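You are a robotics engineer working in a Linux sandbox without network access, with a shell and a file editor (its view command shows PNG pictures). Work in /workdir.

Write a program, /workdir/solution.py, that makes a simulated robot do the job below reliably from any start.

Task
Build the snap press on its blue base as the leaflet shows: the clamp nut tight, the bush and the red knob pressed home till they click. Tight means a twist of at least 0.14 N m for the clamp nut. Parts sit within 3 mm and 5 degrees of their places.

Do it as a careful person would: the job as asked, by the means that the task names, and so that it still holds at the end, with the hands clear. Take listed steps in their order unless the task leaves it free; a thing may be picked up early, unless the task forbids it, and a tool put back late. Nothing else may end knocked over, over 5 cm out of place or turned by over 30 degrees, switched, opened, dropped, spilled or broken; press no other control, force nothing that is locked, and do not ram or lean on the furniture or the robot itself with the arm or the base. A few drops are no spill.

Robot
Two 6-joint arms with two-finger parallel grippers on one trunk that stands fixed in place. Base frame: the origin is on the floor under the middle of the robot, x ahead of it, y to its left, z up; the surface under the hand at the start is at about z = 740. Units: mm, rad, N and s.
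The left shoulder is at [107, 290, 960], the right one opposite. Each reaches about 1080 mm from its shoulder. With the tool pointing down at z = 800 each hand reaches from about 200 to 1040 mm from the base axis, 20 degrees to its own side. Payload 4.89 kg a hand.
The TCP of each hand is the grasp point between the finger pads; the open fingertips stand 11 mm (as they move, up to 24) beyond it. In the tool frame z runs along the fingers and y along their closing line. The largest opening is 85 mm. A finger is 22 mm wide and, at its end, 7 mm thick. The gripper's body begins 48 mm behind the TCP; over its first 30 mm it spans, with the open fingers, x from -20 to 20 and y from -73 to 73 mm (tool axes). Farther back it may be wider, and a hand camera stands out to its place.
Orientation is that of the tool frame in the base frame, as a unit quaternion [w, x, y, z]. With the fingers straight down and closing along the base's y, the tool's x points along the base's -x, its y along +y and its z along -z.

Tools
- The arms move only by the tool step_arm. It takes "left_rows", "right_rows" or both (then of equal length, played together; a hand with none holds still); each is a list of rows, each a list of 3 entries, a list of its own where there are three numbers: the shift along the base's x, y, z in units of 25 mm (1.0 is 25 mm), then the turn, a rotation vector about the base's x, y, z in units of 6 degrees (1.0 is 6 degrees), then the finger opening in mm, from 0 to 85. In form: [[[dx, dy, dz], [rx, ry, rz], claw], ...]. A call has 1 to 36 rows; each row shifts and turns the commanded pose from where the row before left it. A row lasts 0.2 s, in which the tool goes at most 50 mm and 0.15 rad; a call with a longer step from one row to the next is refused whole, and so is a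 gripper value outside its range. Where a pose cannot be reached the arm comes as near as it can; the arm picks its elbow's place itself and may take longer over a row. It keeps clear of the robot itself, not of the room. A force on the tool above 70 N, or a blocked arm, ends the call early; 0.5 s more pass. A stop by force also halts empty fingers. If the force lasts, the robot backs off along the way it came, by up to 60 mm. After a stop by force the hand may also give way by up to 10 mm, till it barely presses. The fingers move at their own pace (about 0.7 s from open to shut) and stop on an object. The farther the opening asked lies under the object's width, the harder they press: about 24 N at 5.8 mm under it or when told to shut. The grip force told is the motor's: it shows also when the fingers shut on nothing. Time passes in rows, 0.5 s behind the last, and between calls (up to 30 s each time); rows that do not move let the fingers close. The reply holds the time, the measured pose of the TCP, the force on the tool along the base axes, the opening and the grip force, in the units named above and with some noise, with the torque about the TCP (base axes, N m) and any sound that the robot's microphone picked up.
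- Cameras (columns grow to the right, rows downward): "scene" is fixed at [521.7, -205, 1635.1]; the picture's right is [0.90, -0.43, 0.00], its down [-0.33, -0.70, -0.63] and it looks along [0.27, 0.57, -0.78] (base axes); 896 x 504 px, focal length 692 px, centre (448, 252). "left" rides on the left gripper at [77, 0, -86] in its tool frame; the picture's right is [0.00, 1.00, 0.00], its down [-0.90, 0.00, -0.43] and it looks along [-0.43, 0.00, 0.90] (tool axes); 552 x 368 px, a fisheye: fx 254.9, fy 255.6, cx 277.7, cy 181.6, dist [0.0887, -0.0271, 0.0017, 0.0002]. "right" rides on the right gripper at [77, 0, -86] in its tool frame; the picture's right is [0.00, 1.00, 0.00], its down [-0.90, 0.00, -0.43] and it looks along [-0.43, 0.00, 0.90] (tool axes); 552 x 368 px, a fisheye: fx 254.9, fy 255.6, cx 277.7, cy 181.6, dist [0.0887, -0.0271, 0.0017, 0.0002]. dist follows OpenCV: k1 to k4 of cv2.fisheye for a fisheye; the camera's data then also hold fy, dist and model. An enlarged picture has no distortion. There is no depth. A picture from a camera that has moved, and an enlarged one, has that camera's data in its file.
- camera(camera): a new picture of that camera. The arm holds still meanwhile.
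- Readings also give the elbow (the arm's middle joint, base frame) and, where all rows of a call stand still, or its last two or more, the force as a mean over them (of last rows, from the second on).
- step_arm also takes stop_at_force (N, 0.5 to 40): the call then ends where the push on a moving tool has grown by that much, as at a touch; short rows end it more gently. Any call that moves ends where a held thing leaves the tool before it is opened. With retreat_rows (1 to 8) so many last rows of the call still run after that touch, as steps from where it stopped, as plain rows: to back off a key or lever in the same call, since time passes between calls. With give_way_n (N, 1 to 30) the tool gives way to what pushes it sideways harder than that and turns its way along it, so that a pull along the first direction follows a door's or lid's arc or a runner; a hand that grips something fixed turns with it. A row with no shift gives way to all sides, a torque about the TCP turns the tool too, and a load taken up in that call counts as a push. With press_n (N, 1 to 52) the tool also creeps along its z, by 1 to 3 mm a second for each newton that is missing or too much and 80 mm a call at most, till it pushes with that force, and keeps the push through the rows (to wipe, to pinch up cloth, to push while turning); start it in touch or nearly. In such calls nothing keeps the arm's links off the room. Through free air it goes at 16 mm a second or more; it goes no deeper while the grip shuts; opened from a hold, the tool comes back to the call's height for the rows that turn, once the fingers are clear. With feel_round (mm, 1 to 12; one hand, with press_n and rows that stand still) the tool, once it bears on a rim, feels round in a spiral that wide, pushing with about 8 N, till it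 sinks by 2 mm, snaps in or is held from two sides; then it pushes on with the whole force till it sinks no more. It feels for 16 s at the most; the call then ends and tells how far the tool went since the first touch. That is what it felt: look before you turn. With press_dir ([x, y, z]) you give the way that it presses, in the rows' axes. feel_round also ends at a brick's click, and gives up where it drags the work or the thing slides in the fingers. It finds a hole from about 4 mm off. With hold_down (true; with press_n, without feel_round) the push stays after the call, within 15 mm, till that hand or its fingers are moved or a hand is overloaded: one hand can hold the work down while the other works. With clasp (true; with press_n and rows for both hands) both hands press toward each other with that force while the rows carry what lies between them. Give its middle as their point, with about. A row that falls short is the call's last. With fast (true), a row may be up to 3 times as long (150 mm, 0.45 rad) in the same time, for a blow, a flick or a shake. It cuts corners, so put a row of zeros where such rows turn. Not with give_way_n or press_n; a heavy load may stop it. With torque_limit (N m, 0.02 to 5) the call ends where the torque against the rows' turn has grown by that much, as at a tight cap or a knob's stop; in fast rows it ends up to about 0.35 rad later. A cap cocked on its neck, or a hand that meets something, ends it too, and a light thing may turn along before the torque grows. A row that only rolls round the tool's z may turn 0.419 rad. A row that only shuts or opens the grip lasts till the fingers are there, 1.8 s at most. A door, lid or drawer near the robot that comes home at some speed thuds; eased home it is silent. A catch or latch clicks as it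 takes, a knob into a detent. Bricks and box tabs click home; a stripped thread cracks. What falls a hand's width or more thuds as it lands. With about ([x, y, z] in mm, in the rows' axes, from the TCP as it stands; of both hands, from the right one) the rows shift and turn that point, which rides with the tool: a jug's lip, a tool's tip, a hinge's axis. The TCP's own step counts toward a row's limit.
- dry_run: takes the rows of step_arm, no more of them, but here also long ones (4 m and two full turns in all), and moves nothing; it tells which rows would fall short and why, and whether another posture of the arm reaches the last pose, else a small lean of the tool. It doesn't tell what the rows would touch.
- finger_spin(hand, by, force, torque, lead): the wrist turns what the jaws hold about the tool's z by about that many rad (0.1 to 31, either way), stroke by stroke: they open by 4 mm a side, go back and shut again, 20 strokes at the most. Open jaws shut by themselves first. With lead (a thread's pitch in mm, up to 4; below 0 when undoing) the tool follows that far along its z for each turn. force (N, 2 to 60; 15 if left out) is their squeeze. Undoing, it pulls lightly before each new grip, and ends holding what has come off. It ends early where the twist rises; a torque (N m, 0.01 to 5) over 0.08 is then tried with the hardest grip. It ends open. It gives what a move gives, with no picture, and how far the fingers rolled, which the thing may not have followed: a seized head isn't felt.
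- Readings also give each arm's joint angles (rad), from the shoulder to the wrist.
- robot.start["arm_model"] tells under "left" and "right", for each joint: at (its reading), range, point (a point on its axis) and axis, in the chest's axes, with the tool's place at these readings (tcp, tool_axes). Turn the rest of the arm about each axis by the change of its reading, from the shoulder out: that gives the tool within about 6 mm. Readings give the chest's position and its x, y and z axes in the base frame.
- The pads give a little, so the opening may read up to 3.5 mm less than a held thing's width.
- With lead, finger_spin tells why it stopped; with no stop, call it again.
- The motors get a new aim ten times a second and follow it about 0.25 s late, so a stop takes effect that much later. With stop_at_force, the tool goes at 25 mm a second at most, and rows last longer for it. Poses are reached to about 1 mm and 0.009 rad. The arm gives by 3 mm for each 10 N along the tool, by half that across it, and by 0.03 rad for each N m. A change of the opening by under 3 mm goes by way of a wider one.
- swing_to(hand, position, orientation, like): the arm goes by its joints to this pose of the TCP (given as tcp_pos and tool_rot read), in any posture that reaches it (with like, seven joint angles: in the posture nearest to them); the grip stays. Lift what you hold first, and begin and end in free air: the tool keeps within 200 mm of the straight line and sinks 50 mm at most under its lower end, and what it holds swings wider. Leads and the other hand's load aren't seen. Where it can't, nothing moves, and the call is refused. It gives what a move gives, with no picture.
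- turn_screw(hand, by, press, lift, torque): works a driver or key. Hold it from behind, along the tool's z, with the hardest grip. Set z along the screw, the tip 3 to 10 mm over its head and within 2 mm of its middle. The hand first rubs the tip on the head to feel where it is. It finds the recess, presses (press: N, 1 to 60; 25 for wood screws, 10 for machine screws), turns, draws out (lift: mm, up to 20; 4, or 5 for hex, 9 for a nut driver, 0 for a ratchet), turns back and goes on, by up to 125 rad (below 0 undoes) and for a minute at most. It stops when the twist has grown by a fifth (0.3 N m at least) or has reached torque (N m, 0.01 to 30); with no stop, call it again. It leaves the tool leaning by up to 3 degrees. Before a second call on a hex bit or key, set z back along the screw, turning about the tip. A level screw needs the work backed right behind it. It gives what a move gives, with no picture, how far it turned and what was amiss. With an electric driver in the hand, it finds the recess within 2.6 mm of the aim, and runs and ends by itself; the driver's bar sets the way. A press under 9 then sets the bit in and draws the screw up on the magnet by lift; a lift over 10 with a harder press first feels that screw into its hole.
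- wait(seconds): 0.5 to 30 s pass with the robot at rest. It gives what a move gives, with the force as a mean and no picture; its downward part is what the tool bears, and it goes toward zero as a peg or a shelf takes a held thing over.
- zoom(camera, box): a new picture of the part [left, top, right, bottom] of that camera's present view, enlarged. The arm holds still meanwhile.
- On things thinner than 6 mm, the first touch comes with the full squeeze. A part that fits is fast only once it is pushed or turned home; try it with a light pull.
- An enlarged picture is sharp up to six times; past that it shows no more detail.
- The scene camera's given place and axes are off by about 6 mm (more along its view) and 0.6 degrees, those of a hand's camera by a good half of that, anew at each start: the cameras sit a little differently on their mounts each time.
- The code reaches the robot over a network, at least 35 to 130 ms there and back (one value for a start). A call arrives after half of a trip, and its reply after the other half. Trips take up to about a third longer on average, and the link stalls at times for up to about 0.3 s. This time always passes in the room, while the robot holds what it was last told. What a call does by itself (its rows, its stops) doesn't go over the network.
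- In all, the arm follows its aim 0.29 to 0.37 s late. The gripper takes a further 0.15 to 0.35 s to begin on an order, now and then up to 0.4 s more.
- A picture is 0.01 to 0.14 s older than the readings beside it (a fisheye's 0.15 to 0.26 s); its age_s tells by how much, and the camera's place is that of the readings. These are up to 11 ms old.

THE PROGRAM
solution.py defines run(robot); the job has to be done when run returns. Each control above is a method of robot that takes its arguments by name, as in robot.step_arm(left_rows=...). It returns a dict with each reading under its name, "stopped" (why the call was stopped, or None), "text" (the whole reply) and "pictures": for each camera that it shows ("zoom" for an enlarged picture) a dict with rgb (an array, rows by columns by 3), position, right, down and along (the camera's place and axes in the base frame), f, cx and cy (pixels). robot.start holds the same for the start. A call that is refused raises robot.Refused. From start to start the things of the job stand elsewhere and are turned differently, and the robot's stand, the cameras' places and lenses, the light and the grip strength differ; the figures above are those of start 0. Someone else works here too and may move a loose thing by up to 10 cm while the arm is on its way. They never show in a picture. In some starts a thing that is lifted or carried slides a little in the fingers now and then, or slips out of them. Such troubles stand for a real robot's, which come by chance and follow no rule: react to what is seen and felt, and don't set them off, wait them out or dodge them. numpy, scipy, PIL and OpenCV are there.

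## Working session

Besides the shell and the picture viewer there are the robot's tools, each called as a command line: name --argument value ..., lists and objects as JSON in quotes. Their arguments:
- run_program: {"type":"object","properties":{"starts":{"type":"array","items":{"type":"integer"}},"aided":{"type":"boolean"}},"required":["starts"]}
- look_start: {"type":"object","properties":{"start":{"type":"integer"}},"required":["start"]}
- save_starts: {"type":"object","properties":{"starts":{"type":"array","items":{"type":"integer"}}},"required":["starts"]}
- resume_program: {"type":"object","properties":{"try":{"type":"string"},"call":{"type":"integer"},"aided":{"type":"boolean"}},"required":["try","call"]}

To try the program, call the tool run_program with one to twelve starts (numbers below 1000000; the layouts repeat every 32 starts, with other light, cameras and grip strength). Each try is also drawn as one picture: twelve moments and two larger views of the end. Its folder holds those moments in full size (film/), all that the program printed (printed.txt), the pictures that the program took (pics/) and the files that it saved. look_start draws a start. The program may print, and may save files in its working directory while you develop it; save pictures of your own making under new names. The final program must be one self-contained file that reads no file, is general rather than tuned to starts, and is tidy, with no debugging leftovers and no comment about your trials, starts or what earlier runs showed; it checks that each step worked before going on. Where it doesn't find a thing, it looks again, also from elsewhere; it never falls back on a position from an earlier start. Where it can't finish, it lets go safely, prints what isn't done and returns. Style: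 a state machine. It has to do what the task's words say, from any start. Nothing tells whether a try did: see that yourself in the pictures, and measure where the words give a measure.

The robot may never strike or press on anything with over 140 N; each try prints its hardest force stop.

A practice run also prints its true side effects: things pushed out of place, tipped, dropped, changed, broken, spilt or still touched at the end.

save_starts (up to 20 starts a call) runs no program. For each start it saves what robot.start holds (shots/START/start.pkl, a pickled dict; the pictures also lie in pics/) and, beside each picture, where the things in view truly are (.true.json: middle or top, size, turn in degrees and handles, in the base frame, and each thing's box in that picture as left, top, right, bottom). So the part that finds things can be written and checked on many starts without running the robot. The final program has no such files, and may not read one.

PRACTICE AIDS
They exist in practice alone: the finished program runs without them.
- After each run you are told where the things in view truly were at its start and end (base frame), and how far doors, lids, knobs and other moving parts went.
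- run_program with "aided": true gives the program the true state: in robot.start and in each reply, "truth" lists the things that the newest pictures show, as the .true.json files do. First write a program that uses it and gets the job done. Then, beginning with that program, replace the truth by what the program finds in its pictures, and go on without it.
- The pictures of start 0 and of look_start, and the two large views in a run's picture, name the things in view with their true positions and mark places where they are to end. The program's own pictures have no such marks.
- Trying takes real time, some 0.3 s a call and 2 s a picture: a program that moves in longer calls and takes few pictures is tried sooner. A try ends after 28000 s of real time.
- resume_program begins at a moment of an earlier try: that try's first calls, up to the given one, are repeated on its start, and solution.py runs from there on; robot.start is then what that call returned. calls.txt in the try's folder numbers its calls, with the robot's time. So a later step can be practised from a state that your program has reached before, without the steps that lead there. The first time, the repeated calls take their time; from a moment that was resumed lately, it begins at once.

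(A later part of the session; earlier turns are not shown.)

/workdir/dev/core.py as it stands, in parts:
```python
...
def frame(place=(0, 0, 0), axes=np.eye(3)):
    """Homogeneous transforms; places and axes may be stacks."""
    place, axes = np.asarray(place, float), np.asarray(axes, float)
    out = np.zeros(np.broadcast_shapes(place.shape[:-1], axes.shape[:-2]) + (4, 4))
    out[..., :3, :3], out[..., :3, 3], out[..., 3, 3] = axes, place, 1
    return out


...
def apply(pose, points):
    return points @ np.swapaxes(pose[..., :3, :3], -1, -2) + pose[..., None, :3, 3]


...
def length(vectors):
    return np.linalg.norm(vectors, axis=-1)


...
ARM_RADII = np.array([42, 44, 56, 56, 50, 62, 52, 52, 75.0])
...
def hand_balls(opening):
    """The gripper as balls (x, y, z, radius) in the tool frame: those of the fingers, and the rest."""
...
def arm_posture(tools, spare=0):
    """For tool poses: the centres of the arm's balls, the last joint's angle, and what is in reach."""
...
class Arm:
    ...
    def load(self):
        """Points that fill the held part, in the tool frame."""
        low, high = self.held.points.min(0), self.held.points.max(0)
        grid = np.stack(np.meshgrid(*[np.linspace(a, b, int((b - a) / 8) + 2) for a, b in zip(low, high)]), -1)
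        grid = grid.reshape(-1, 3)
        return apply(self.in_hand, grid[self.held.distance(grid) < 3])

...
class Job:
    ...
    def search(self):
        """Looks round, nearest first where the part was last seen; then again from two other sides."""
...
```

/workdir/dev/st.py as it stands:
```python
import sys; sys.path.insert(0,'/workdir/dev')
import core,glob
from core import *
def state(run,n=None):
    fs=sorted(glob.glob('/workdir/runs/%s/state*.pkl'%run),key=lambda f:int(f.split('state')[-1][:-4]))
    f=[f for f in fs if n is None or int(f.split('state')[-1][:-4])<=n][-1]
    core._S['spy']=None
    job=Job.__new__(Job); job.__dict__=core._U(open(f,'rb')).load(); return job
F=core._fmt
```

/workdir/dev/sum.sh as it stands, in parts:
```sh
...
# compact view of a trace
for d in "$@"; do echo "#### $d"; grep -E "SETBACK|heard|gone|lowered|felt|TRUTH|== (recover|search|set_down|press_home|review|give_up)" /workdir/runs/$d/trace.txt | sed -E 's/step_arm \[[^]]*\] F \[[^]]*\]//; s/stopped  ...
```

run_program --starts '[43,49,50,51,52,53,64,65,66,67,68,69]' --aided true

```text
start 43: the program ran to its end; ended at 767 s after 308 calls; force stops 0; side effects: none; picture: runs/035_start43/film.png
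truly, at the start (base frame, mm): lower die middle [546.0, 501.0, 748.0], turned -133.0 degrees; column spacer middle [630.0, 263.0, 763.0], turned -163.0 degrees; press head middle [818.0, 235.0, 753.0], turned 23.0 degrees; return spring middle [602.0, 188.0, 755.0], turned -6.0 degrees; press ram middle [679.0, 553.0, 795.0], turned -115.0 degrees; clamp nut middle [750.0, 141.0, 748.0], turned 37.0 degrees; guide bush middle [843.0, 484.0, 754.0], turned -12.0 degrees; palm knob middle [601.0, 442.0, 755.0], turned -12.0 degrees; form slice middle [618.0, -3.0, 750.0], turned -97.0 degrees; form neck middle [672.0, 82.0, 759.0], turned -90.0 degrees; form slice middle [617.0, -123.0, 750.0], turned -91.0 degrees; form slice middle [722.0, -3.0, 750.0], turned -90.0 degrees
truly, at the end (base frame, mm): lower die middle [727.0, 397.0, 764.0], turned -132.0 degrees; column spacer middle [727.0, 312.0, 779.0], turned -88.0 degrees; press head middle [727.0, 355.0, 814.0], turned -90.0 degrees; return spring middle [727.0, 398.0, 851.0], turned 85.0 degrees; press ram middle [727.0, 397.0, 839.0], turned -56.0 degrees; clamp nut middle [727.0, 312.0, 836.0], turned 97.0 degrees; guide bush middle [727.0, 397.0, 821.0], turned -42.0 degrees; palm knob middle [727.0, 398.0, 891.0], turned -57.0 degrees; form neck middle [672.0, 82.0, 759.0], turned -90.0 degrees; form slice middle [618.0, -3.0, 750.0], turned -97.0 degrees; ram block middle [702.0, 543.0, 757.0], turned -25.0 degrees; column collar middle [607.0, -218.0, 745.0], turned -90.0 degrees; neck disc middle [782.0, 82.0, 744.0], turned -90.0 degrees
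the press is built
real 1031 cpu 108

start 49: the program ran to its end; ended at 818 s after 349 calls; force stops 0; side effects: none; picture: runs/035_start49/film.png
truly, at the start (base frame, mm): lower die middle [685.0, 227.0, 748.0], turned 14.0 degrees; column spacer middle [806.0, 293.0, 763.0], turned 27.0 degrees; press head middle [768.0, 438.0, 753.0], turned -113.0 degrees; return spring middle [700.0, 539.0, 755.0], turned -103.0 degrees; press ram middle [590.0, 508.0, 795.0], turned -106.0 degrees; clamp nut middle [769.0, 207.0, 748.0], turned -154.0 degrees; guide bush middle [655.0, 593.0, 754.0], turned 53.0 degrees; palm knob middle [465.0, 339.0, 755.0], turned 134.0 degrees; form slice middle [568.0, -3.0, 750.0], turned -97.0 degrees; form neck middle [622.0, 82.0, 759.0], turned -90.0 degrees; ram block middle [614.0, 501.0, 757.0], turned -16.0 degrees; form slice middle [672.0, -3.0, 750.0], turned -90.0 degrees; form slice middle [568.0, -123.0, 750.0], turned -91.0 degrees; neck disc middle [732.0, 82.0, 744.0], turned -90.0 degrees; form slice middle [679.0, -123.0, 750.0], turned -84.0 degrees; column collar middle [557.0, -218.0, 745.0], turned -90.0 degrees
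truly, at the end (base frame, mm): lower die middle [677.0, 397.0, 764.0], turned -1.0 degrees; column spacer middle [677.0, 313.0, 779.0], turned 103.0 degrees; press head middle [677.0, 355.0, 814.0], turned -90.0 degrees; return spring middle [677.0, 398.0, 851.0], turned -59.0 degrees; press ram middle [677.0, 398.0, 839.0], turned -31.0 degrees; clamp nut middle [677.0, 312.0, 836.0], turned -154.0 degrees; guide bush middle [677.0, 397.0, 821.0], turned -8.0 degrees; palm knob middle [677.0, 399.0, 891.0], turned 178.0 degrees; form neck middle [622.0, 82.0, 759.0], turned -90.0 degrees; ram block middle [614.0, 501.0, 757.0], turned -16.0 degrees; column collar middle [557.0, -218.0, 745.0], turned -90.0 degrees; form slice middle [568.0, -3.0, 750.0], turned -97.0 degrees; neck disc middle [732.0, 82.0, 744.0], turned -90.0 degrees; form slice middle [568.0, -123.0, 750.0], turned -91.0 degrees
setback: the return spring is not on its seat
the press is built
real 1111 cpu 120

start 50: the program ran to its end; ended at 819 s after 366 calls; force stops 0; side effects: none; picture: runs/035_start50/film.png
truly, at the start (base frame, mm): lower die middle [663.0, 424.0, 748.0], turned 62.0 degrees; column spacer middle [523.0, 91.0, 763.0], turned -127.0 degrees; press head middle [531.0, 507.0, 753.0], turned -103.0 degrees; return spring middle [514.0, 363.0, 755.0], turned -143.0 degrees; press ram middle [632.0, 511.0, 795.0], turned -102.0 degrees; clamp nut middle [469.0, 221.0, 748.0], turned 29.0 degrees; guide bush middle [684.0, 340.0, 753.0], turned -63.0 degrees; palm knob middle [431.0, 378.0, 755.0], turned -11.0 degrees; form neck middle [572.0, 32.0, 759.0], turned -90.0 degrees; form slice middle [519.0, -53.0, 750.0], turned -97.0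 degrees; form slice middle [622.0, -53.0, 750.0], turned -90.0 degrees; neck disc middle [682.0, 32.0, 744.0], turned -90.0 degrees; form slice middle [518.0, -173.0, 750.0], turned -91.0 degrees; form slice middle [736.0, -53.0, 750.0], turned -83.0 degrees; form slice middle [629.0, -173.0, 750.0], turned -84.0 degrees; ram block middle [657.0, 506.0, 757.0], turned -12.0 degrees
truly, at the end (base frame, mm): lower die middle [627.0, 347.0, 764.0], turned 27.0 degrees; column spacer middle [628.0, 262.0, 779.0], turned -37.0 degrees; press head middle [627.0, 305.0, 814.0], turned -90.0 degrees; return spring middle [627.0, 348.0, 851.0], turned -105.0 degrees; press ram middle [627.0, 348.0, 839.0], turned -124.0 degrees; clamp nut middle [627.0, 262.0, 836.0], turned 28.0 degrees; guide bush middle [627.0, 347.0, 821.0], turned -15.0 degrees; palm knob middle [627.0, 349.0, 891.0], turned 49.0 degrees; column collar middle [507.0, -268.0, 745.0], turned -90.0 degrees; form slice middle [518.0, -173.0, 750.0], turned -91.0 degrees; form neck middle [572.0, 32.0, 759.0], turned -90.0 degrees; ram block middle [657.0, 506.0, 757.0], turned -12.0 degrees; form foot middle [627.0, -313.0, 762.0], turned -90.0 degrees
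the press is built
real 1161 cpu 129

start 51: the program ran to its end; ended at 770 s after 316 calls; force stops 0; side effects: none; picture: runs/035_start51/film.png
truly, at the start (base frame, mm): lower die middle [576.0, 362.0, 748.0], turned 173.0 degrees; column spacer middle [753.0, 201.0, 763.0], turned 12.0 degrees; press head middle [781.0, 303.0, 753.0], turned -92.0 degrees; return spring middle [616.0, 440.0, 755.0], turned -19.0 degrees; press ram middle [748.0, 497.0, 795.0], turned -123.0 degrees; clamp nut middle [536.0, 147.0, 748.0], turned -35.0 degrees; guide bush middle [681.0, 380.0, 770.0], turned 85.0 degrees; palm knob middle [561.0, 298.0, 755.0], turned -109.0 degrees; form slice middle [568.0, -53.0, 750.0], turned -97.0 degrees; form neck middle [622.0, 32.0, 759.0], turned -90.0 degrees; form slice middle [567.0, -173.0, 750.0], turned -91.0 degrees; form slice middle [672.0, -53.0, 750.0], turned -90.0 degrees
truly, at the end (base frame, mm): lower die middle [677.0, 347.0, 764.0], turned 172.0 degrees; column spacer middle [678.0, 262.0, 779.0], turned 87.0 degrees; press head middle [677.0, 305.0, 814.0], turned -90.0 degrees; return spring middle [678.0, 348.0, 851.0], turned 41.0 degrees; press ram middle [677.0, 348.0, 839.0], turned 164.0 degrees; clamp nut middle [677.0, 262.0, 836.0], turned -35.0 degrees; guide bush middle [677.0, 347.0, 821.0], turned 70.0 degrees; palm knob middle [678.0, 349.0, 891.0], turned -64.0 degrees; column collar middle [557.0, -268.0, 745.0], turned -90.0 degrees; form neck middle [622.0, 32.0, 759.0], turned -90.0 degrees; form slice middle [567.0, -173.0, 750.0], turned -91.0 degrees
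the press is built
real 1074 cpu 120

start 52: the program ran to its end; ended at 769 s after 322 calls; force stops 0; side effects: none; picture: runs/035_start52/film.png
truly, at the start (base frame, mm): lower die middle [632.0, 265.0, 748.0], turned -91.0 degrees; column spacer middle [478.0, 337.0, 763.0], turned -154.0 degrees; press head middle [829.0, 207.0, 753.0], turned -88.0 degrees; return spring middle [540.0, 242.0, 755.0], turned -14.0 degrees; press ram middle [785.0, 475.0, 795.0], turned -76.0 degrees; clamp nut middle [692.0, 470.0, 748.0], turned 70.0 degrees; guide bush middle [688.0, 378.0, 770.0], turned -14.0 degrees; palm knob middle [733.0, 136.0, 755.0], turned -24.0 degrees; form slice middle [618.0, -53.0, 750.0], turned -97.0 degrees; form neck middle [672.0, 32.0, 759.0], turned -90.0 degrees; form slice middle [617.0, -173.0, 750.0], turned -91.0 degrees; form slice middle [722.0, -53.0, 750.0], turned -90.0 degrees
truly, at the end (base frame, mm): lower die middle [727.0, 347.0, 764.0], turned -91.0 degrees; column spacer middle [727.0, 262.0, 779.0], turned -124.0 degrees; press head middle [727.0, 305.0, 814.0], turned -90.0 degrees; return spring middle [727.0, 347.0, 851.0], turned 31.0 degrees; press ram middle [727.0, 347.0, 839.0], turned -31.0 degrees; clamp nut middle [727.0, 262.0, 836.0], turned 10.0 degrees; guide bush middle [727.0, 347.0, 821.0], turned -15.0 degrees; palm knob middle [727.0, 348.0, 891.0], turned -77.0 degrees; form neck middle [672.0, 32.0, 759.0], turned -90.0 degrees; column collar middle [607.0, -268.0, 745.0], turned -90.0 degrees; ram block middle [810.0, 481.0, 757.0], turned 14.0 degrees
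the press is built
real 1090 cpu 138

start 53: the program ran to its end; ended at 869 s after 380 calls; force stops 0; side effects: none; picture: runs/035_start53/film.png
truly, at the start (base frame, mm): lower die middle [751.0, 472.0, 748.0], turned -19.0 degrees; column spacer middle [465.0, 419.0, 763.0], turned -79.0 degrees; press head middle [726.0, 337.0, 753.0], turned 88.0 degrees; return spring middle [596.0, 128.0, 755.0], turned 150.0 degrees; press ram middle [611.0, 511.0, 795.0], turned -123.0 degrees; clamp nut middle [438.0, 183.0, 748.0], turned 103.0 degrees; guide bush middle [615.0, 439.0, 754.0], turned 105.0 degrees; palm knob middle [521.0, 281.0, 755.0], turned -31.0 degrees; form neck middle [572.0, 32.0, 759.0], turned -90.0 degrees; form slice middle [518.0, -53.0, 750.0], turned -97.0 degrees; form slice middle [622.0, -53.0, 750.0], turned -90.0 degrees; neck disc middle [682.0, 32.0, 744.0], turned -90.0 degrees; form slice middle [517.0, -173.0, 750.0], turned -91.0 degrees; form slice middle [736.0, -53.0, 750.0], turned -83.0 degrees; form slice middle [628.0, -173.0, 750.0], turned -84.0 degrees; form slice middle [735.0, -173.0, 750.0], turned -92.0 degrees
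truly, at the end (base frame, mm): lower die middle [627.0, 347.0, 764.0], turned -78.0 degrees; column spacer middle [627.0, 262.0, 779.0], turned -64.0 degrees; press head middle [627.0, 305.0, 814.0], turned -90.0 degrees; return spring middle [628.0, 348.0, 851.0], turned -135.0 degrees; press ram middle [627.0, 347.0, 839.0], turned -152.0 degrees; clamp nut middle [627.0, 262.0, 836.0], turned 118.0 degrees; guide bush middle [627.0, 347.0, 821.0], turned 0.0 degrees; palm knob middle [627.0, 348.0, 891.0], turned 29.0 degrees; column collar middle [507.0, -268.0, 745.0], turned -90.0 degrees; form slice middle [517.0, -173.0, 750.0], turned -91.0 degrees; form neck middle [572.0, 32.0, 759.0], turned -90.0 degrees; ram block middle [632.0, 498.0, 757.0], turned -33.0 degrees; form foot middle [627.0, -313.0, 762.0], turned -90.0 degrees
the press is built
real 1145 cpu 125

start 64: the program ran to its end; ended at 1143 s after 548 calls; force stops 0; side effects: pressed on green bench with the arm or base; picture: runs/035_start64/film.png
truly, at the start (base frame, mm): lower die middle [730.0, 384.0, 748.0], turned -28.0 degrees; column spacer middle [912.0, 224.0, 763.0], turned -171.0 degrees; press head middle [957.0, 95.0, 753.0], turned -86.0 degrees; return spring middle [810.0, 91.0, 755.0], turned -15.0 degrees; press ram middle [807.0, 522.0, 795.0], turned -119.0 degrees; clamp nut middle [680.0, 203.0, 748.0], turned -131.0 degrees; guide bush middle [851.0, 209.0, 754.0], turned -54.0 degrees; palm knob middle [612.0, 199.0, 755.0], turned 105.0 degrees; ram block middle [828.0, 510.0, 757.0], turned -29.0 degrees
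truly, at the end (base frame, mm): lower die middle [827.0, 347.0, 764.0], turned -28.0 degrees; column spacer middle [827.0, 263.0, 779.0], turned -169.0 degrees; press head middle [827.0, 305.0, 814.0], turned -90.0 degrees; return spring middle [828.0, 347.0, 851.0], turned 29.0 degrees; press ram middle [827.0, 347.0, 839.0], turned -134.0 degrees; clamp nut middle [827.0, 262.0, 836.0], turned -134.0 degrees; guide bush middle [827.0, 347.0, 821.0], turned 107.0 degrees; palm knob middle [827.0, 348.0, 891.0], turned 135.0 degrees; ram block middle [829.0, 509.0, 757.0], turned -29.0 degrees; form neck middle [762.0, 23.0, 759.0], turned -84.0 degrees
setback: the column spacer left the fingers
setback: the guide bush left the fingers
setback: something is in the way of the fingers at the guide bush
setback: something is in the way of the fingers at the guide bush
setback: row 1 steps farther than a row can; nothing moved
setback: the guide bush left the fingers
setback: the guide bush left the fingers
setback: the return spring left the fingers
the press is built
real 1550 cpu 154

start 65: the program ran to its end; ended at 808 s after 354 calls; force stops 0; side effects: none; picture: runs/035_start65/film.png
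truly, at the start (base frame, mm): lower die middle [483.0, 404.0, 748.0], turned 88.0 degrees; column spacer middle [523.0, 340.0, 763.0], turned 39.0 degrees; press head middle [512.0, 211.0, 753.0], turned -66.0 degrees; return spring middle [674.0, 544.0, 755.0], turned -174.0 degrees; press ram middle [734.0, 492.0, 795.0], turned -102.0 degrees; clamp nut middle [610.0, 194.0, 748.0], turned -128.0 degrees; guide bush middle [780.0, 240.0, 754.0], turned -132.0 degrees; palm knob middle [589.0, 417.0, 755.0], turned -20.0 degrees; form neck middle [622.0, 32.0, 759.0], turned -90.0 degrees; form slice middle [568.0, -53.0, 750.0], turned -97.0 degrees; form slice middle [672.0, -53.0, 750.0], turned -90.0 degrees; neck disc middle [732.0, 32.0, 744.0], turned -90.0 degrees; form slice middle [567.0, -173.0, 750.0], turned -91.0 degrees; form slice middle [678.0, -173.0, 750.0], turned -84.0 degrees; form slice middle [786.0, -53.0, 750.0], turned -83.0 degrees; column collar middle [557.0, -268.0, 745.0], turned -90.0 degrees
truly, at the end (base frame, mm): lower die middle [677.0, 347.0, 764.0], turned 104.0 degrees; column spacer middle [677.0, 262.0, 779.0], turned 69.0 degrees; press head middle [677.0, 305.0, 814.0], turned -90.0 degrees; return spring middle [678.0, 348.0, 851.0], turned 157.0 degrees; press ram middle [677.0, 348.0, 839.0], turned -12.0 degrees; clamp nut middle [677.0, 262.0, 836.0], turned -141.0 degrees; guide bush middle [677.0, 347.0, 821.0], turned -137.0 degrees; palm knob middle [677.0, 349.0, 891.0], turned -35.0 degrees; column collar middle [557.0, -268.0, 745.0], turned -90.0 degrees; form neck middle [622.0, 32.0, 759.0], turned -90.0 degrees; form slice middle [567.0, -173.0, 750.0], turned -91.0 degrees
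setback: the fingers missed the return spring
the press is built
real 1139 cpu 114

start 66: the program ran to its end; ended at 739 s after 303 calls; force stops 0; side effects: none; picture: runs/035_start66/film.png
truly, at the start (base frame, mm): lower die middle [624.0, 161.0, 748.0], turned 122.0 degrees; column spacer middle [898.0, 176.0, 763.0], turned -86.0 degrees; press head middle [597.0, 284.0, 753.0], turned 86.0 degrees; return spring middle [676.0, 409.0, 755.0], turned -165.0 degrees; press ram middle [812.0, 507.0, 795.0], turned -83.0 degrees; clamp nut middle [872.0, 364.0, 748.0], turned 138.0 degrees; guide bush middle [658.0, 540.0, 754.0], turned -166.0 degrees; palm knob middle [886.0, 274.0, 755.0], turned 38.0 degrees; form slice middle [668.0, -3.0, 750.0], turned -97.0 degrees; form slice middle [667.0, -123.0, 750.0], turned -91.0 degrees; form neck middle [722.0, 82.0, 759.0], turned -90.0 degrees
truly, at the end (base frame, mm): lower die middle [777.0, 397.0, 764.0], turned 137.0 degrees; column spacer middle [777.0, 311.0, 779.0], turned -17.0 degrees; press head middle [777.0, 355.0, 814.0], turned -90.0 degrees; return spring middle [777.0, 399.0, 851.0], turned -120.0 degrees; press ram middle [777.0, 398.0, 839.0], turned 68.0 degrees; clamp nut middle [777.0, 312.0, 836.0], turned 138.0 degrees; guide bush middle [777.0, 397.0, 821.0], turned 150.0 degrees; palm knob middle [777.0, 399.0, 891.0], turned 98.0 degrees; form neck middle [722.0, 82.0, 759.0], turned -90.0 degrees; form slice middle [668.0, -3.0, 750.0], turned -97.0 degrees; neck disc middle [832.0, 82.0, 744.0], turned -90.0 degrees; ram block middle [837.0, 510.0, 757.0], turned 7.0 degrees
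the press is built
real 1045 cpu 111

start 67: the program ran to its end; ended at 875 s after 387 calls; force stops 0; side effects: none; picture: runs/035_start67/film.png
truly, at the start (base frame, mm): lower die middle [556.0, 281.0, 748.0], turned 104.0 degrees; column spacer middle [576.0, 417.0, 763.0], turned -43.0 degrees; press head middle [755.0, 191.0, 753.0], turned -106.0 degrees; return spring middle [618.0, 514.0, 755.0], turned -25.0 degrees; press ram middle [714.0, 517.0, 795.0], turned -62.0 degrees; clamp nut middle [522.0, 193.0, 748.0], turned -9.0 degrees; guide bush middle [626.0, 216.0, 754.0], turned 64.0 degrees; palm knob middle [510.0, 491.0, 755.0], turned 149.0 degrees; form slice middle [568.0, -3.0, 750.0], turned -97.0 degrees; form neck middle [622.0, 82.0, 759.0], turned -90.0 degrees; form slice middle [567.0, -123.0, 750.0], turned -91.0 degrees; form slice middle [672.0, -3.0, 750.0], turned -90.0 degrees; form slice middle [678.0, -123.0, 750.0], turned -84.0 degrees; column collar middle [557.0, -218.0, 745.0], turned -90.0 degrees
truly, at the end (base frame, mm): lower die middle [677.0, 397.0, 764.0], turned 90.0 degrees; column spacer middle [677.0, 312.0, 779.0], turned -28.0 degrees; press head middle [677.0, 355.0, 814.0], turned -90.0 degrees; return spring middle [677.0, 398.0, 851.0], turned -70.0 degrees; press ram middle [677.0, 398.0, 839.0], turned -91.0 degrees; clamp nut middle [677.0, 312.0, 836.0], turned -16.0 degrees; guide bush middle [677.0, 397.0, 821.0], turned 1.0 degrees; palm knob middle [677.0, 399.0, 891.0], turned -150.0 degrees; form neck middle [622.0, 82.0, 759.0], turned -90.0 degrees; column collar middle [557.0, -218.0, 745.0], turned -90.0 degrees; form slice middle [568.0, -3.0, 750.0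], turned -97.0 degrees; neck disc middle [732.0, 82.0, 744.0], turned -90.0 degrees; form slice middle [567.0, -123.0, 750.0], turned -91.0 degrees
setback: the guide bush left the fingers
the press is built
real 1219 cpu 137

start 68: the program ran to its end; ended at 869 s after 377 calls; force stops 0; side effects: none; picture: runs/035_start68/film.png
truly, at the start (base frame, mm): lower die middle [630.0, 172.0, 748.0], turned -143.0 degrees; column spacer middle [504.0, 227.0, 763.0], turned 28.0 degrees; press head middle [394.0, 330.0, 753.0], turned 105.0 degrees; return spring middle [746.0, 360.0, 755.0], turned -30.0 degrees; press ram middle [644.0, 492.0, 795.0], turned -67.0 degrees; clamp nut middle [755.0, 192.0, 748.0], turned -127.0 degrees; guide bush middle [705.0, 427.0, 754.0], turned -69.0 degrees; palm knob middle [495.0, 100.0, 755.0], turned 36.0 degrees; form neck middle [572.0, 32.0, 759.0], turned -90.0 degrees; form slice middle [518.0, -53.0, 750.0], turned -97.0 degrees; form slice middle [622.0, -53.0, 750.0], turned -90.0 degrees; neck disc middle [682.0, 32.0, 744.0], turned -90.0 degrees; form slice middle [517.0, -173.0, 750.0], turned -91.0 degrees; form slice middle [628.0, -173.0, 750.0], turned -84.0 degrees; form slice middle [736.0, -53.0, 750.0], turned -83.0 degrees; column collar middle [507.0, -268.0, 745.0], turned -90.0 degrees
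truly, at the end (base frame, mm): lower die middle [627.0, 347.0, 764.0], turned -143.0 degrees; column spacer middle [627.0, 261.0, 779.0], turned 74.0 degrees; press head middle [627.0, 305.0, 814.0], turned -90.0 degrees; return spring middle [628.0, 348.0, 851.0], turned 0.0 degrees; press ram middle [627.0, 347.0, 839.0], turned -157.0 degrees; clamp nut middle [627.0, 262.0, 836.0], turned -125.0 degrees; guide bush middle [627.0, 347.0, 821.0], turned -167.0 degrees; palm knob middle [628.0, 348.0, 891.0], turned 141.0 degrees; column collar middle [507.0, -268.0, 745.0], turned -90.0 degrees; form slice middle [517.0, -173.0, 750.0], turned -91.0 degrees; form neck middle [572.0, 32.0, 759.0], turned -90.0 degrees; ram block middle [668.0, 502.0, 757.0], turned 24.0 degrees; form foot middle [627.0, -313.0, 762.0], turned -90.0 degrees
setback: the clamp nut left the fingers
the press is built
real 1212 cpu 147

start 69: the program ran to its end; ended at 981 s after 422 calls; force stops 0; side effects: none; picture: runs/035_start69/film.png
truly, at the start (base frame, mm): lower die middle [639.0, 474.0, 748.0], turned -163.0 degrees; column spacer middle [665.0, 288.0, 763.0], turned 2.0 degrees; press head middle [736.0, 412.0, 753.0], turned 175.0 degrees; return spring middle [779.0, 168.0, 755.0], turned 108.0 degrees; press ram middle [865.0, 449.0, 795.0], turned -82.0 degrees; clamp nut middle [643.0, 226.0, 748.0], turned -43.0 degrees; guide bush middle [798.0, 276.0, 770.0], turned 1.0 degrees; palm knob middle [782.0, 512.0, 755.0], turned -132.0 degrees; form slice middle [718.0, -53.0, 750.0], turned -97.0 degrees; form neck middle [772.0, 32.0, 759.0], turned -90.0 degrees; form slice middle [717.0, -173.0, 750.0], turned -91.0 degrees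; form slice middle [822.0, -53.0, 750.0], turned -90.0 degrees; column collar middle [707.0, -268.0, 745.0], turned -90.0 degrees; form slice middle [828.0, -173.0, 750.0], turned -84.0 degrees
truly, at the end (base frame, mm): lower die middle [827.0, 347.0, 764.0], turned 137.0 degrees; column spacer middle [826.0, 262.0, 779.0], turned 76.0 degrees; press head middle [827.0, 305.0, 814.0], turned -90.0 degrees; return spring middle [828.0, 347.0, 851.0], turned 78.0 degrees; press ram middle [827.0, 347.0, 839.0], turned -36.0 degrees; clamp nut middle [827.0, 262.0, 836.0], turned -42.0 degrees; guide bush middle [827.0, 347.0, 821.0], turned 31.0 degrees; palm knob middle [827.0, 348.0, 891.0], turned -174.0 degrees; form neck middle [772.0, 32.0, 759.0], turned -90.0 degrees; ram block middle [888.0, 453.0, 757.0], turned 9.0 degrees
setback: the palm knob left the fingers
the press is built
real 1319 cpu 137
```

```bash
cd /workdir; grep -E -v "== (choose|approach|review|recover)|identify steel" runs/035_start64/trace.txt | sed -n '/accept clamp nut/,/accept guide bush/p' | sed -E 's/level.closing.up.*//; s/guide bush/bush/g; s/stopped in row//' | cut -c1-200 | head -90
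```

```text
[229 583s] == accept clamp nut
[233 591s] measure press head <827.0 304.3 800.7 t1.1 y90> 0.74 off [ 0.01  0.02 -0.27]
[233 591s] plan bush 14.00 False pick <850.9 208.8 785.6 t180.0 y150> goal <827.0 346.9 805.1 t1.1 y0> True place <827.2 347.8 850.0 t178.9 y-180>
[235 600s] confirm bush <850.7 209.4 740.8 t0.0 y-0> 0.87 [-0.24  0.54  0.05]
[236 600s] plan bush 14.00 False pick <850.6 209.4 785.6 t180.0 y150> goal <827.0 346.9 805.1 t1.1 y0> True place <827.2 347.8 850.0 t178.9 y-180>
[236 600s] == pick bush
[246 620s] == fit bush
[247 622s]     step_arm [845.1, 247.6, 917.7] F [0.5, 0.0, 0.8] gap 0.20 [' 8 (left hand): the held thing left the tool']
[247 622s] SETBACK the bush left the fingers
[250 626s] == search bush
[253 630s] identify gold [840.65 156.88 752.76] 671.38 bush <843.0 156.0 769.8 t180.0 y180> 0.84
[253 630s] plan bush 14.00 False pick <836.4 144.5 762.6 t120.0 y60> goal <852.7 147.0 753.3 t86.0 y0> False place <858.9 147.0 767.0 t146.0 y180>
[254 638s]     step_arm [838.0, 144.2, 810.6] F [-0.4, -0.6, -1.0] gap 85.10 ["left hand out of reach, approached as far as the arm can: row 28 (row 28: the arm would meet the robot's body; short by 4
[255 638s] confirm bush <843.0 156.0 769.8 t180.0 y180> 0.82 [-0.02 -0.   -0.  ]
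[256 638s] plan bush 14.00 False pick <836.4 144.5 762.6 t120.0 y60> goal <852.7 147.0 753.3 t86.0 y0> False place <858.9 147.0 767.0 t146.0 y180>
[256 638s] == pick bush
[257 640s]     step_arm [838.0, 144.2, 810.5] F [-0.2, -0.2, 0.3] gap 42.40 ["left hand out of reach, approached as far as the arm can: row 1 (row 1: the arm would meet the robot's body; short by 2.0 
[260 645s]     step_arm [836.2, 145.1, 766.1] F [-0.5, 0.2, 1.1] gap 42.40 [' 10 (left hand): TOUCH']
[260 645s] SETBACK something is in the way of the fingers at the bush
[262 648s] plan bush 14.00 False pick <836.4 144.5 762.6 t120.0 y60> goal <852.7 147.0 753.3 t86.0 y0> False place <858.9 147.0 767.0 t146.0 y180>
[264 651s] confirm bush <844.7 156.4 769.8 t180.0 y-180> 0.81 [1.7  0.41 0.03]
[265 651s] plan bush 14.00 False pick <838.1 144.9 762.6 t120.0 y60> goal <852.7 147.0 753.3 t86.0 y0> False place <858.9 147.0 767.0 t146.0 y180>
[265 651s] == pick bush
[266 655s]     step_arm [910.3, 195.9, 783.5] F [0.7, -0.2, -0.6] gap 43.00 ['the left forearm leant on something, up to 355 N', 'hardest press of base, trunk or arm so far: 268 N']
[267 656s]     step_arm [910.6, 196.5, 775.7] F [0.3, 2.3, 5.3] gap 43.00 ['hardest press of base, trunk or arm so far: 268 N']
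[268 657s]     step_arm [866.0, 165.1, 776.7] F [2.5, 1.7, 5.1] gap 42.30 ['hardest press of base, trunk or arm so far: 268 N']
[269 658s]     step_arm [848.8, 151.9, 777.4] F [-1.1, 4.9, 9.2] gap 42.30 ['hardest press of base, trunk or arm so far: 268 N']
[270 659s]     step_arm [842.9, 147.8, 777.7] F [2.8, 3.2, 6.6] gap 42.90 ['hardest press of base, trunk or arm so far: 268 N']
[271 661s]     step_arm [840.6, 147.3, 777.4] F [3.1, 1.4, 8.3] gap 42.90 ['hardest press of base, trunk or arm so far: 268 N']
[272 662s]     step_arm [840.5, 146.8, 776.9] F [0.8, 0.4, 0.2] gap 42.90 ['hardest press of base, trunk or arm so far: 268 N', ' 2 (left hand): TOUCH']
[272 662s] SETBACK something is in the way of the fingers at the bush
[273 663s]     step_arm [840.5, 147.1, 777.2] F [0.9, 0.7, 0.1] gap 49.90 ['hardest press of base, trunk or arm so far: 268 N']
[274 664s]     step_arm [842.5, 148.8, 822.5] F [0.1, -0.2, -0.7] gap 49.90 ['hardest press of base, trunk or arm so far: 268 N']
[274 664s] plan bush 14.00 False pick <838.1 144.9 762.6 t120.0 y60> goal <852.7 147.0 753.3 t86.0 y0> False place <858.9 147.0 767.0 t146.0 y180>
[275 668s]     step_arm [910.6, 195.6, 806.4] F [-0.4, -0.6, 0.2] gap 85.10 ['hardest press of base, trunk or arm so far: 268 N']
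[276 668s] confirm bush <852.7 156.6 769.8 t180.0 y-180> 0.00 [ 8.03  0.22 -0.  ]
[278 668s] identify gold [964.17 264.64 752.76] 514.60 bush <961.1 279.6 748.8 t74.0 y-64> 0.84
[278 668s] plan bush 14.00 False pick <963.2 251.1 775.6 t149.2 y-49> goal <887.1 147.0 740.8 t0.0 y-120> False place <876.5 128.6 773.7 t120.0 y60>
[279 672s]     step_arm [921.5, 208.3, 844.6] F [-0.1, 0.1, 0.0] gap 85.10 ['left hand out of reach, approached as far as the arm can: row 7 (row 7: joint 3 at its end (1 is at the shoulder); short by
[279 672s] SETBACK row 1 steps farther than a row can; nothing moved
[280 672s]     step_arm [921.5, 208.3, 845.1] F [1.2, 0.4, 0.3] gap 85.10 ['hardest press of base, trunk or arm so far: 268 N']
[281 674s]     step_arm [921.0, 208.4, 890.8] F [0.0, 0.0, 0.5] gap 85.10 ['hardest press of base, trunk or arm so far: 268 N']
[281 674s] plan bush 14.00 False pick <963.2 251.1 775.6 t149.2 y-49> goal <887.1 147.0 740.8 t0.0 y-120> False place <876.5 128.6 773.7 t120.0 y60>
[282 682s]     step_arm [964.2, 250.5, 821.1] F [0.6, 0.2, 0.1] gap 85.10 ['hardest press of base, trunk or arm so far: 268 N']
[283 682s] confirm bush <961.7 280.0 748.9 t74.0 y-63> 0.86 [0.62 0.33 0.03]
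[284 682s] plan bush 14.00 False pick <964.1 251.5 775.7 t149.2 y-49> goal <887.1 147.0 740.8 t0.0 y-120> False place <876.5 128.6 773.7 t120.0 y60>
[284 682s] == pick bush
[285 685s]     step_arm [965.1, 251.7, 821.1] F [0.1, 0.0, -0.5] gap 42.50 ['hardest press of base, trunk or arm so far: 268 N']
[286 686s]     step_arm [965.0, 251.4, 810.7] F [-0.4, 0.3, 0.1] gap 42.50 ['hardest press of base, trunk or arm so far: 268 N']
[287 687s]     step_arm [965.0, 251.4, 810.9] F [-0.4, 0.1, -0.1] gap 42.50 ['hardest press of base, trunk or arm so far: 268 N']
[288 688s]     step_arm [964.3, 252.2, 810.9] F [-0.7, 0.4, 0.4] gap 42.50 ['hardest press of base, trunk or arm so far: 268 N']
[289 689s]     step_arm [964.3, 252.1, 810.7] F [-0.5, 0.2, 0.2] gap 42.50 ['hardest press of base, trunk or arm so far: 268 N']
[290 690s]     step_arm [963.8, 251.0, 811.0] F [-0.1, 1.1, -0.6] gap 42.50 ['hardest press of base, trunk or arm so far: 268 N']
[291 692s]     step_arm [964.3, 250.7, 774.8] F [0.3, -0.6, -0.4] gap 42.50 ['hardest press of base, trunk or arm so far: 268 N']
[292 693s]     step_arm [965.3, 251.1, 775.6] F [0.3, -0.5, 0.5] gap 42.50 ['hardest press of base, trunk or arm so far: 268 N']
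[293 694s]     step_arm [964.6, 251.4, 775.6] F [0.3, -0.3, 1.1] gap 42.50 ['hardest press of base, trunk or arm so far: 268 N']
[294 695s]     step_arm [963.2, 251.1, 775.7] F [-0.1, -0.2, 0.3] gap 42.50 ['hardest press of base, trunk or arm so far: 268 N']
[295 696s]     step_arm [963.2, 251.1, 775.7] F [0.3, 0.4, -0.3] gap 42.50 ['hardest press of base, trunk or arm so far: 268 N']
[296 697s]     step_arm [965.0, 252.6, 775.7] F [0.1, 0.0, 0.1] gap 42.50 ['hardest press of base, trunk or arm so far: 268 N']
[297 699s]     step_arm [965.0, 252.6, 775.8] F [0.5, 0.4, 0.3] gap 27.30 ['hardest press of base, trunk or arm so far: 268 N']
[298 700s]     step_arm [964.7, 251.6, 804.4] F [-0.5, 0.4, -1.0] gap 27.30 ['hardest press of base, trunk or arm so far: 268 N']
[298 700s] == set_down bush
[299 704s]     step_arm [943.7, 221.2, 803.6] F [-0.4, -1.0, 0.3] gap 0.00 ['hardest press of base, trunk or arm so far: 268 N', ' 13 (left hand): the held thing left the tool']
[299 704s] SETBACK the bush left the fingers
[300 705s]     wait [943.8, 221.3, 804.1] F [-0.6, 0.0, -0.9] gap 0.00 ['hardest press of base, trunk or arm so far: 268 N']
[301 706s]     step_arm [943.8, 221.2, 804.1] F [0.2, 0.4, 0.0] gap 7.80 ['hardest press of base, trunk or arm so far: 268 N']
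[302 707s]     step_arm [944.9, 221.8, 850.0] F [0.6, -0.2, 0.5] gap 7.80 ['hardest press of base, trunk or arm so far: 268 N']
[302 707s] == search bush
[303 714s]     step_arm [943.2, 299.9, 923.6] F [0.1, 0.0, 0.1] gap 84.90 ['hardest press of base, trunk or arm so far: 268 N']
[304 714s] gone return spring 0.00
[305 714s] identify gold [846.63 110.12 752.76] 707.16 return spring <855.5 120.8 751.2 t90.0 y52> 0.53
[306 714s] identify gold [960.41 255.17 752.76] 594.66 bush <961.5 270.8 748.8 t74.0 y-91> 0.73
[306 714s] plan bush 14.00 False pick <957.1 239.4 772.4 t152.7 y99> goal <707.1 167.0 740.8 t0.0 y30> False place <694.6 159.8 777.5 t130.0 y-150>
[307 722s]     step_arm [957.7, 240.5, 818.8] F [-0.1, 0.0, 0.3] gap 84.90 ['hardest press of base, trunk or arm so far: 268 N']
[308 722s] confirm bush <962.0 270.9 748.8 t74.0 y-91> 0.72 [ 0.44  0.12 -0.02]
[309 722s] plan bush 14.00 False pick <957.6 239.5 772.4 t152.7 y99> goal <767.1 147.0 740.8 t0.0 y30> False place <754.6 139.8 777.5 t130.0 y-150>
[309 722s] == pick bush
[310 725s]     step_arm [957.7, 240.6, 818.9] F [-0.3, 0.4, -1.6] gap 42.30 ['hardest press of base, trunk or arm so far: 268 N']
[311 726s]     step_arm [956.7, 240.4, 808.6] F [0.5, -0.2, 1.1] gap 42.30 ['hardest press of base, trunk or arm so far: 268 N']
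[312 727s]     step_arm [957.5, 240.1, 808.4] F [-0.1, -0.2, 0.5] gap 42.30 ['hardest press of base, trunk or arm so far: 268 N']
[313 728s]     step_arm [957.5, 240.1, 808.4] F [-0.7, -0.1, 0.3] gap 42.30 ['hardest press of base, trunk or arm so far: 268 N']
[314 729s]     step_arm [957.9, 238.6, 808.5] F [0.6, 0.4, -0.7] gap 42.30 ['hardest press of base, trunk or arm so far: 268 N']
[315 730s]     step_arm [957.8, 238.6, 808.4] F [-1.0, -0.9, 0.0] gap 42.30 ['hardest press of base, trunk or arm so far: 268 N']
[316 733s]     step_arm [957.7, 239.6, 771.6] F [-0.4, 0.8, -0.6] gap 42.30 ['hardest press of base, trunk or arm so far: 268 N']
[317 734s]     step_arm [957.0, 240.2, 773.5] F [0.4, 0.7, 0.3] gap 42.30 ['hardest press of base, trunk or arm so far: 268 N']
[318 735s]     step_arm [957.6, 239.7, 772.6] F [-0.2, -0.3, 0.5] gap 42.30 ['hardest press of base, trunk or arm so far: 268 N']
[319 737s]     step_arm [957.6, 239.7, 772.8] F [-0.4, 0.1, 0.4] gap 27.90 ['hardest press of base, trunk or arm so far: 268 N']
[320 738s]     step_arm [957.0, 239.2, 803.4] F [0.1, 0.1, -0.1] gap 0.00 ['hardest press of base, trunk or arm so far: 268 N']
[320 738s] SETBACK the bush left the fingers
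[321 740s]     wait [957.0, 239.2, 803.2] F [0.7, -0.8, 1.0] gap 0.00 ['hardest press of base, trunk or arm so far: 268 N']
```

```bash
cd /workdir/dev && python3 - <<'EOF'
from st import *
import pickle
log=pickle.load(open('/workdir/runs/035_start64/log.pkl','rb'))
for i in (252,254,257,258,259,260,261,262,263,266,267,268,271,275,279):
    n,k,r=log[i]
    if n!='step_arm': continue
    w,*v=r['left_tool_rot']; T=frame(r['left_tcp_pos'],Rotation.from_quat([*v,w]).as_matrix())
    balls,roll,ok=arm_posture(T)
    print(i,len(k['left_rows']),F(T),'q',r['left_joint angles'],'elbow',r['left_elbow'],'model elbow',balls[-1].round(),'wrist',balls[2].round(),'bend',balls[3].round(),'end',balls[5].round(),round(float(roll),2),ok)
for i in (254,257,279): print([l for l in log[i][2]['text'].split('\n') if 'reach' in l])
print(np.round(np.array([[*a,*b] for a,b,_ in log[266][1]['left_rows']]),2))
print(log[0][2]['arm_model']['left'])
EOF
```

```text
254 31 <838.0 144.2 810.6 t121.7 y65> q [0.428, 1.117, 0.0, 1.065, 2.34, 2.58, -1.714] elbow [405.9, 256.8, 1145.9] model elbow [ 408.  262. 1147.] wrist [734. -34. 938.] bend [645.   7. 922.] end [700. 129. 922.] -1.71 True
257 1 <838.0 144.2 810.5 t121.7 y65> q [0.428, 1.117, 0.0, 1.065, 2.34, 2.58, -1.712] elbow [405.9, 256.8, 1145.9] model elbow [ 408.  262. 1146.] wrist [734. -34. 938.] bend [644.   7. 921.] end [700. 129. 921.] -1.72 True
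258 2 <835.9 142.9 800.8 t119.5 y60> q [0.435, 1.143, 0.0, 1.058, 2.351, 2.618, -1.742] elbow [411.2, 250.5, 1138.2] model elbow [ 411.  257. 1136.] wrist [731. -40. 920.] bend [641.   2. 905.] end [698. 124. 905.] -1.75 True
259 1 <836.5 144.6 800.7 t119.5 y60> q [0.433, 1.143, 0.0, 1.059, 2.354, 2.618, -1.747] elbow [411.2, 250.5, 1138.2] model elbow [ 411.  258. 1136.] wrist [732. -38. 920.] bend [642.   4. 905.] end [698. 125. 905.] -1.75 True
260 10 <836.2 145.1 766.1 t119.8 y60> q [0.431, 1.197, 0.0, 1.045, 2.396, 2.615, -1.749] elbow [416.5, 247.9, 1117.0] model elbow [ 419.  254. 1115.] wrist [731. -37. 886.] bend [642.   4. 871.] end [698. 126. 871.] -1.75 True
261 1 <836.2 145.2 766.1 t119.7 y60> q [0.431, 1.197, 0.0, 1.044, 2.396, 2.616, -1.747] elbow [418.4, 249.0, 1115.7] model elbow [ 419.  254. 1115.] wrist [731. -37. 886.] bend [642.   4. 870.] end [698. 126. 870.] -1.75 True
262 2 <834.3 147.0 810.0 t119.7 y60> q [0.431, 1.121, 0.0, 1.077, 2.354, 2.616, -1.751] elbow [404.1, 254.8, 1149.2] model elbow [ 408.  260. 1145.] wrist [729. -35. 930.] bend [640.   6. 914.] end [696. 128. 914.] -1.75 True
263 5 <839.6 146.5 800.0 t117.3 y63> q [0.435, 1.168, 0.0, 1.021, 2.297, 2.662, -1.682] elbow [410.9, 249.2, 1127.1] model elbow [ 414.  255. 1127.] wrist [738. -43. 911.] bend [648.  -1. 900.] end [705. 120. 900.] -1.68 True
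266 1 <910.3 195.9 783.5 t100.3 y142> q [0.377, 1.473, 0.0, 0.579, 2.122, 2.962, -1.061] elbow [450.4, 259.0, 1002.8] model elbow [ 453.  265. 1001.] wrist [820. -24. 827.] bend [727.  12. 820.] end [776. 137. 820.] -1.06 False
267 2 <910.6 196.5 775.7 t101.1 y141> q [0.375, 1.482, 0.0, 0.576, 2.136, 2.948, -1.072] elbow [446.3, 260.6, 997.0] model elbow [454. 265. 998.] wrist [821. -23. 822.] bend [728.  13. 815.] end [777. 138. 815.] -1.06 False
268 2 <866.0 165.1 776.7 t100.7 y143> q [0.429, 1.368, 0.0, 0.731, 1.833, 2.95, -0.716] elbow [435.8, 240.5, 1045.1] model elbow [ 439.  247. 1046.] wrist [778. -56. 822.] bend [690. -16. 847.] end [746. 106. 847.] -0.72 False
271 1 <840.6 147.3 777.4 t100.2 y144> q [0.461, 1.333, 0.0, 0.75, 1.604, 2.941, -0.496] elbow [426.5, 229.2, 1059.5] model elbow [ 430.  236. 1059.] wrist [755. -75. 820.] bend [676. -36. 867.] end [736.  84. 867.] -0.49 False
275 8 <910.6 195.6 806.4 t100.4 y144> q [0.377, 1.428, 0.0, 0.579, 1.958, 2.96, -0.935] elbow [449.1, 258.1, 1019.2] model elbow [ 451.  265. 1021.] wrist [825. -27. 850.] bend [732.  10. 855.] end [782. 135. 855.] -0.93 False
279 36 <921.5 208.3 844.6 t109.1 y155> q [0.346, 1.548, 0.0, 0.054, 1.255, 2.787, -0.222] elbow [457.2, 269.0, 967.4] model elbow [460. 276. 972.] wrist [871. -15. 924.] bend [783.  17. 958.] end [828. 143. 958.] -0.22 False
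["left hand out of reach, approached as far as the arm can: row 28 (row 28: the arm would meet the robot's body; short by 4.0 mm and 0.052 rad)"]
["left hand out of reach, approached as far as the arm can: row 1 (row 1: the arm would meet the robot's body; short by 2.0 mm and 0.052 rad)"]
['left hand out of reach, approached as far as the arm can: row 7 (row 7: joint 3 at its end (1 is at the shoulder); short by 3.0 mm and 0.052 rad)']
[[0.07 0.02 0.   0.   0.   0.  ]]
{'at': [-0.34418, -0.09582, 0.0, 1.82265, 1.72683, 1.5708, -0.344], 'range': [[-2.96706, 2.96706], [-1.65806, 1.95477], [0.0, 0.0], [0.03491, 2.86234], [-1.15192, 4.76475], [-2.96706, 2.96706], [-3.05433, 3.05433]], 'point': [[60.0, 420.0, 0.0], [106.6, 290.1, 0.0], [106.6, 290.1, 0.0], [24.1, 399.7, 423.1], [388.6, 530.3, 362.1], [431.5, 410.8, 362.1], [525.6, 444.5, 262.1]], 'axis': [[0.0, 0.0, -1.0], [-0.3373, 0.9414, 0.0], [0.0, 0.0, 0.0], [-0.3373, 0.9414, 0.0], [0.3373, -0.9414, 0.0], [0.9414, 0.3373, -0.0001], [0.0, 0.0001, 1.0]], 'slides': [False, False, False, False, False, False, False], 'tcp': [525.6, 444.5, 120.1], 'tool_axes': [[-1.0, 0.0, 0.0], [0.0, 1.0, -0.0001], [0.0, -0.0001, -1.0]]}
```

```bash
cd /workdir/dev && cat > t20.py <<'EOF'
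from st import *
import pickle,re
rows=[]
for f in sorted(glob.glob('/workdir/runs/0[23]*/log.pkl')):
    if f.split('/')[-2]<'024': continue
    log=pickle.load(open(f,'rb'))
    for i,(n,k,r) in enumerate(log):
        if n!='step_arm' or 'left_rows' not in k: continue
        w,*v=r['left_tool_rot']; T=frame(r['left_tcp_pos'],Rotation.from_quat([*v,w]).as_matrix())
        m=re.search(r'out of reach.*?\((.*)\)',r['text'])
        rows.append((f.split('/')[-2],i,T,r['left_joint angles'],m[1] if m else '',re.findall(r'.*leant.*',r['text'])))
pickle.dump(rows,open('/tmp/poses.pkl','wb'))
EOF
python3 t20.py; cat > t21.py <<'EOF'
from st import *
import pickle
rows=pickle.load(open('/tmp/poses.pkl','rb'))
T=np.array([r[2] for r in rows]); q=np.array([r[3] for r in rows])
print(len(rows)); print('q5 pct',np.percentile(q[:,5],[0,0.1,1,5,95,99,99.9,100]).round(2)); print('q4',np.percentile(q[:,4],[0,0.1,1,99,99.9,100]).round(2),'q3',np.percentile(q[:,3],[0,0.1,1,99,99.9,100]).round(2),'q1',np.percentile(q[:,1],[0,0.1,1,99,99.9,100]).round(2))
arm=arm_posture(T)[0]; hb=np.vstack(hand_balls(50))[-4:]; H=apply(T,hb[:,:3])
H=np.concatenate([H,arm[:,:2]],1); hr=np.r_[hb[:,3],ARM_RADII[:2]]
gap=(length(H[:,:,None]-arm[:,None,5:8])-hr[:,None]-ARM_RADII[5:8]).reshape(len(T),-1)
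g=gap.min(1)
for r,x,a in zip(rows,g,gap.argmin(1)):
    if r[4] or r[5]: print(r[0],r[1],np.round(r[3],2),round(x),divmod(int(a),3),r[4][:70],r[5])
print('gaps',np.percentile(g,[0,0.1,1,5,50]).round())
seen=set()
for k in np.argsort(g):
    if rows[k][0] not in seen and len(seen)<10: seen.add(rows[k][0]); print(rows[k][0],rows[k][1],q[k].round(2),round(g[k]),divmod(int(gap[k].argmin()),3))
seen=set()
for k in np.argsort(-q[:,5]):
    if rows[k][0] not in seen and len(seen)<8: seen.add(rows[k][0]); print('q5',rows[k][0],rows[k][1],q[k].round(2),round(g[k]))
EOF
python3 t21.py
```

```text
13856
q5 pct [0.78 0.78 1.26 1.54 1.97 2.41 2.62 2.96]
q4 [0.93 1.02 1.21 3.6  4.19 4.27] q3 [0.05 0.44 0.53 2.52 2.62 2.66] q1 [-0.65 -0.3  -0.01  1.25  1.43  1.55]
035_start64 254 [ 0.43  1.12  0.    1.06  2.34  2.58 -1.71] 20 (4, 0) row 28: the arm would meet the robot's body; short by 4.0 mm and 0.052 []
035_start64 257 [ 0.43  1.12  0.    1.06  2.34  2.58 -1.71] 20 (4, 0) row 1: the arm would meet the robot's body; short by 2.0 mm and 0.052  []
035_start64 266 [ 0.38  1.47  0.    0.58  2.12  2.96 -1.06] -9 (1, 0)  ['the left forearm leant on something, up to 355 N']
035_start64 279 [ 0.35  1.55  0.    0.05  1.25  2.79 -0.22] -47 (1, 0) row 7: joint 3 at its end (1 is at the shoulder); short by 3.0 mm and  []
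035_start64 328 [ 0.32  1.4   0.    0.5   2.22  2.55 -1.85] 22 (4, 0) row 1: the arm would meet the robot's body; short by 5.0 mm and 0.105  []
035_start64 331 [ 0.32  1.4   0.    0.5   2.22  2.55 -1.85] 22 (4, 0) row 1: the arm would meet the robot's body; short by 2.0 mm and 0.052  []
gaps [-54. -24.   4.  50.  69.]
035_start64 271 [ 0.46  1.33  0.    0.75  1.6   2.94 -0.5 ] -54 (1, 0)
035_start68 216 [ 0.11  0.85  0.    1.35  1.65  2.51 -0.91] -24 (1, 0)
030_start36 202 [ 0.1   0.96  0.    1.35  1.76  2.51 -0.91] -24 (1, 0)
027_start4 367 [ 0.1   0.86  0.    1.35  1.65  2.51 -0.92] -24 (1, 0)
035_start65 176 [ 0.31  1.28  0.    0.51  1.03  2.39 -0.66] -16 (1, 0)
030_start33 183 [ 0.31  1.27  0.    0.52  1.03  2.38 -0.66] -16 (1, 0)
026_start1 228 [ 0.31  1.27  0.    0.54  1.05  2.38 -0.65] -15 (1, 0)
031_start38 290 [ 0.19  0.7   0.    2.03  2.4   2.62 -1.2 ] -11 (1, 0)
033_start48 243 [ 0.12  0.85  0.    1.6   2.25  2.6  -1.33] 0 (1, 0)
024_start14 186 [ 0.4   0.85  0.    1.5   2.08  2.3  -1.17] 3 (1, 0)
q5 035_start64 266 [ 0.38  1.47  0.    0.58  2.12  2.96 -1.06] -9
q5 031_start38 290 [ 0.19  0.7   0.    2.03  2.4   2.62 -1.2 ] -11
q5 033_start48 243 [ 0.12  0.85  0.    1.6   2.25  2.6  -1.33] 0
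q5 032_start38 49 [0.23 0.6  0.   2.54 3.64 2.58 0.99] 20
q5 029_start21 197 [ 0.26  0.76  0.    2.38  3.57  2.56 -2.07] 21
q5 035_start53 210 [ 0.26  0.72  0.    2.4   3.55  2.56 -2.07] 21
q5 035_start68 223 [ 0.1   0.96  0.    1.36  1.77  2.52 -0.92] -24
q5 030_start36 206 [ 0.1   0.96  0.    1.35  1.76  2.51 -0.91] -24
```

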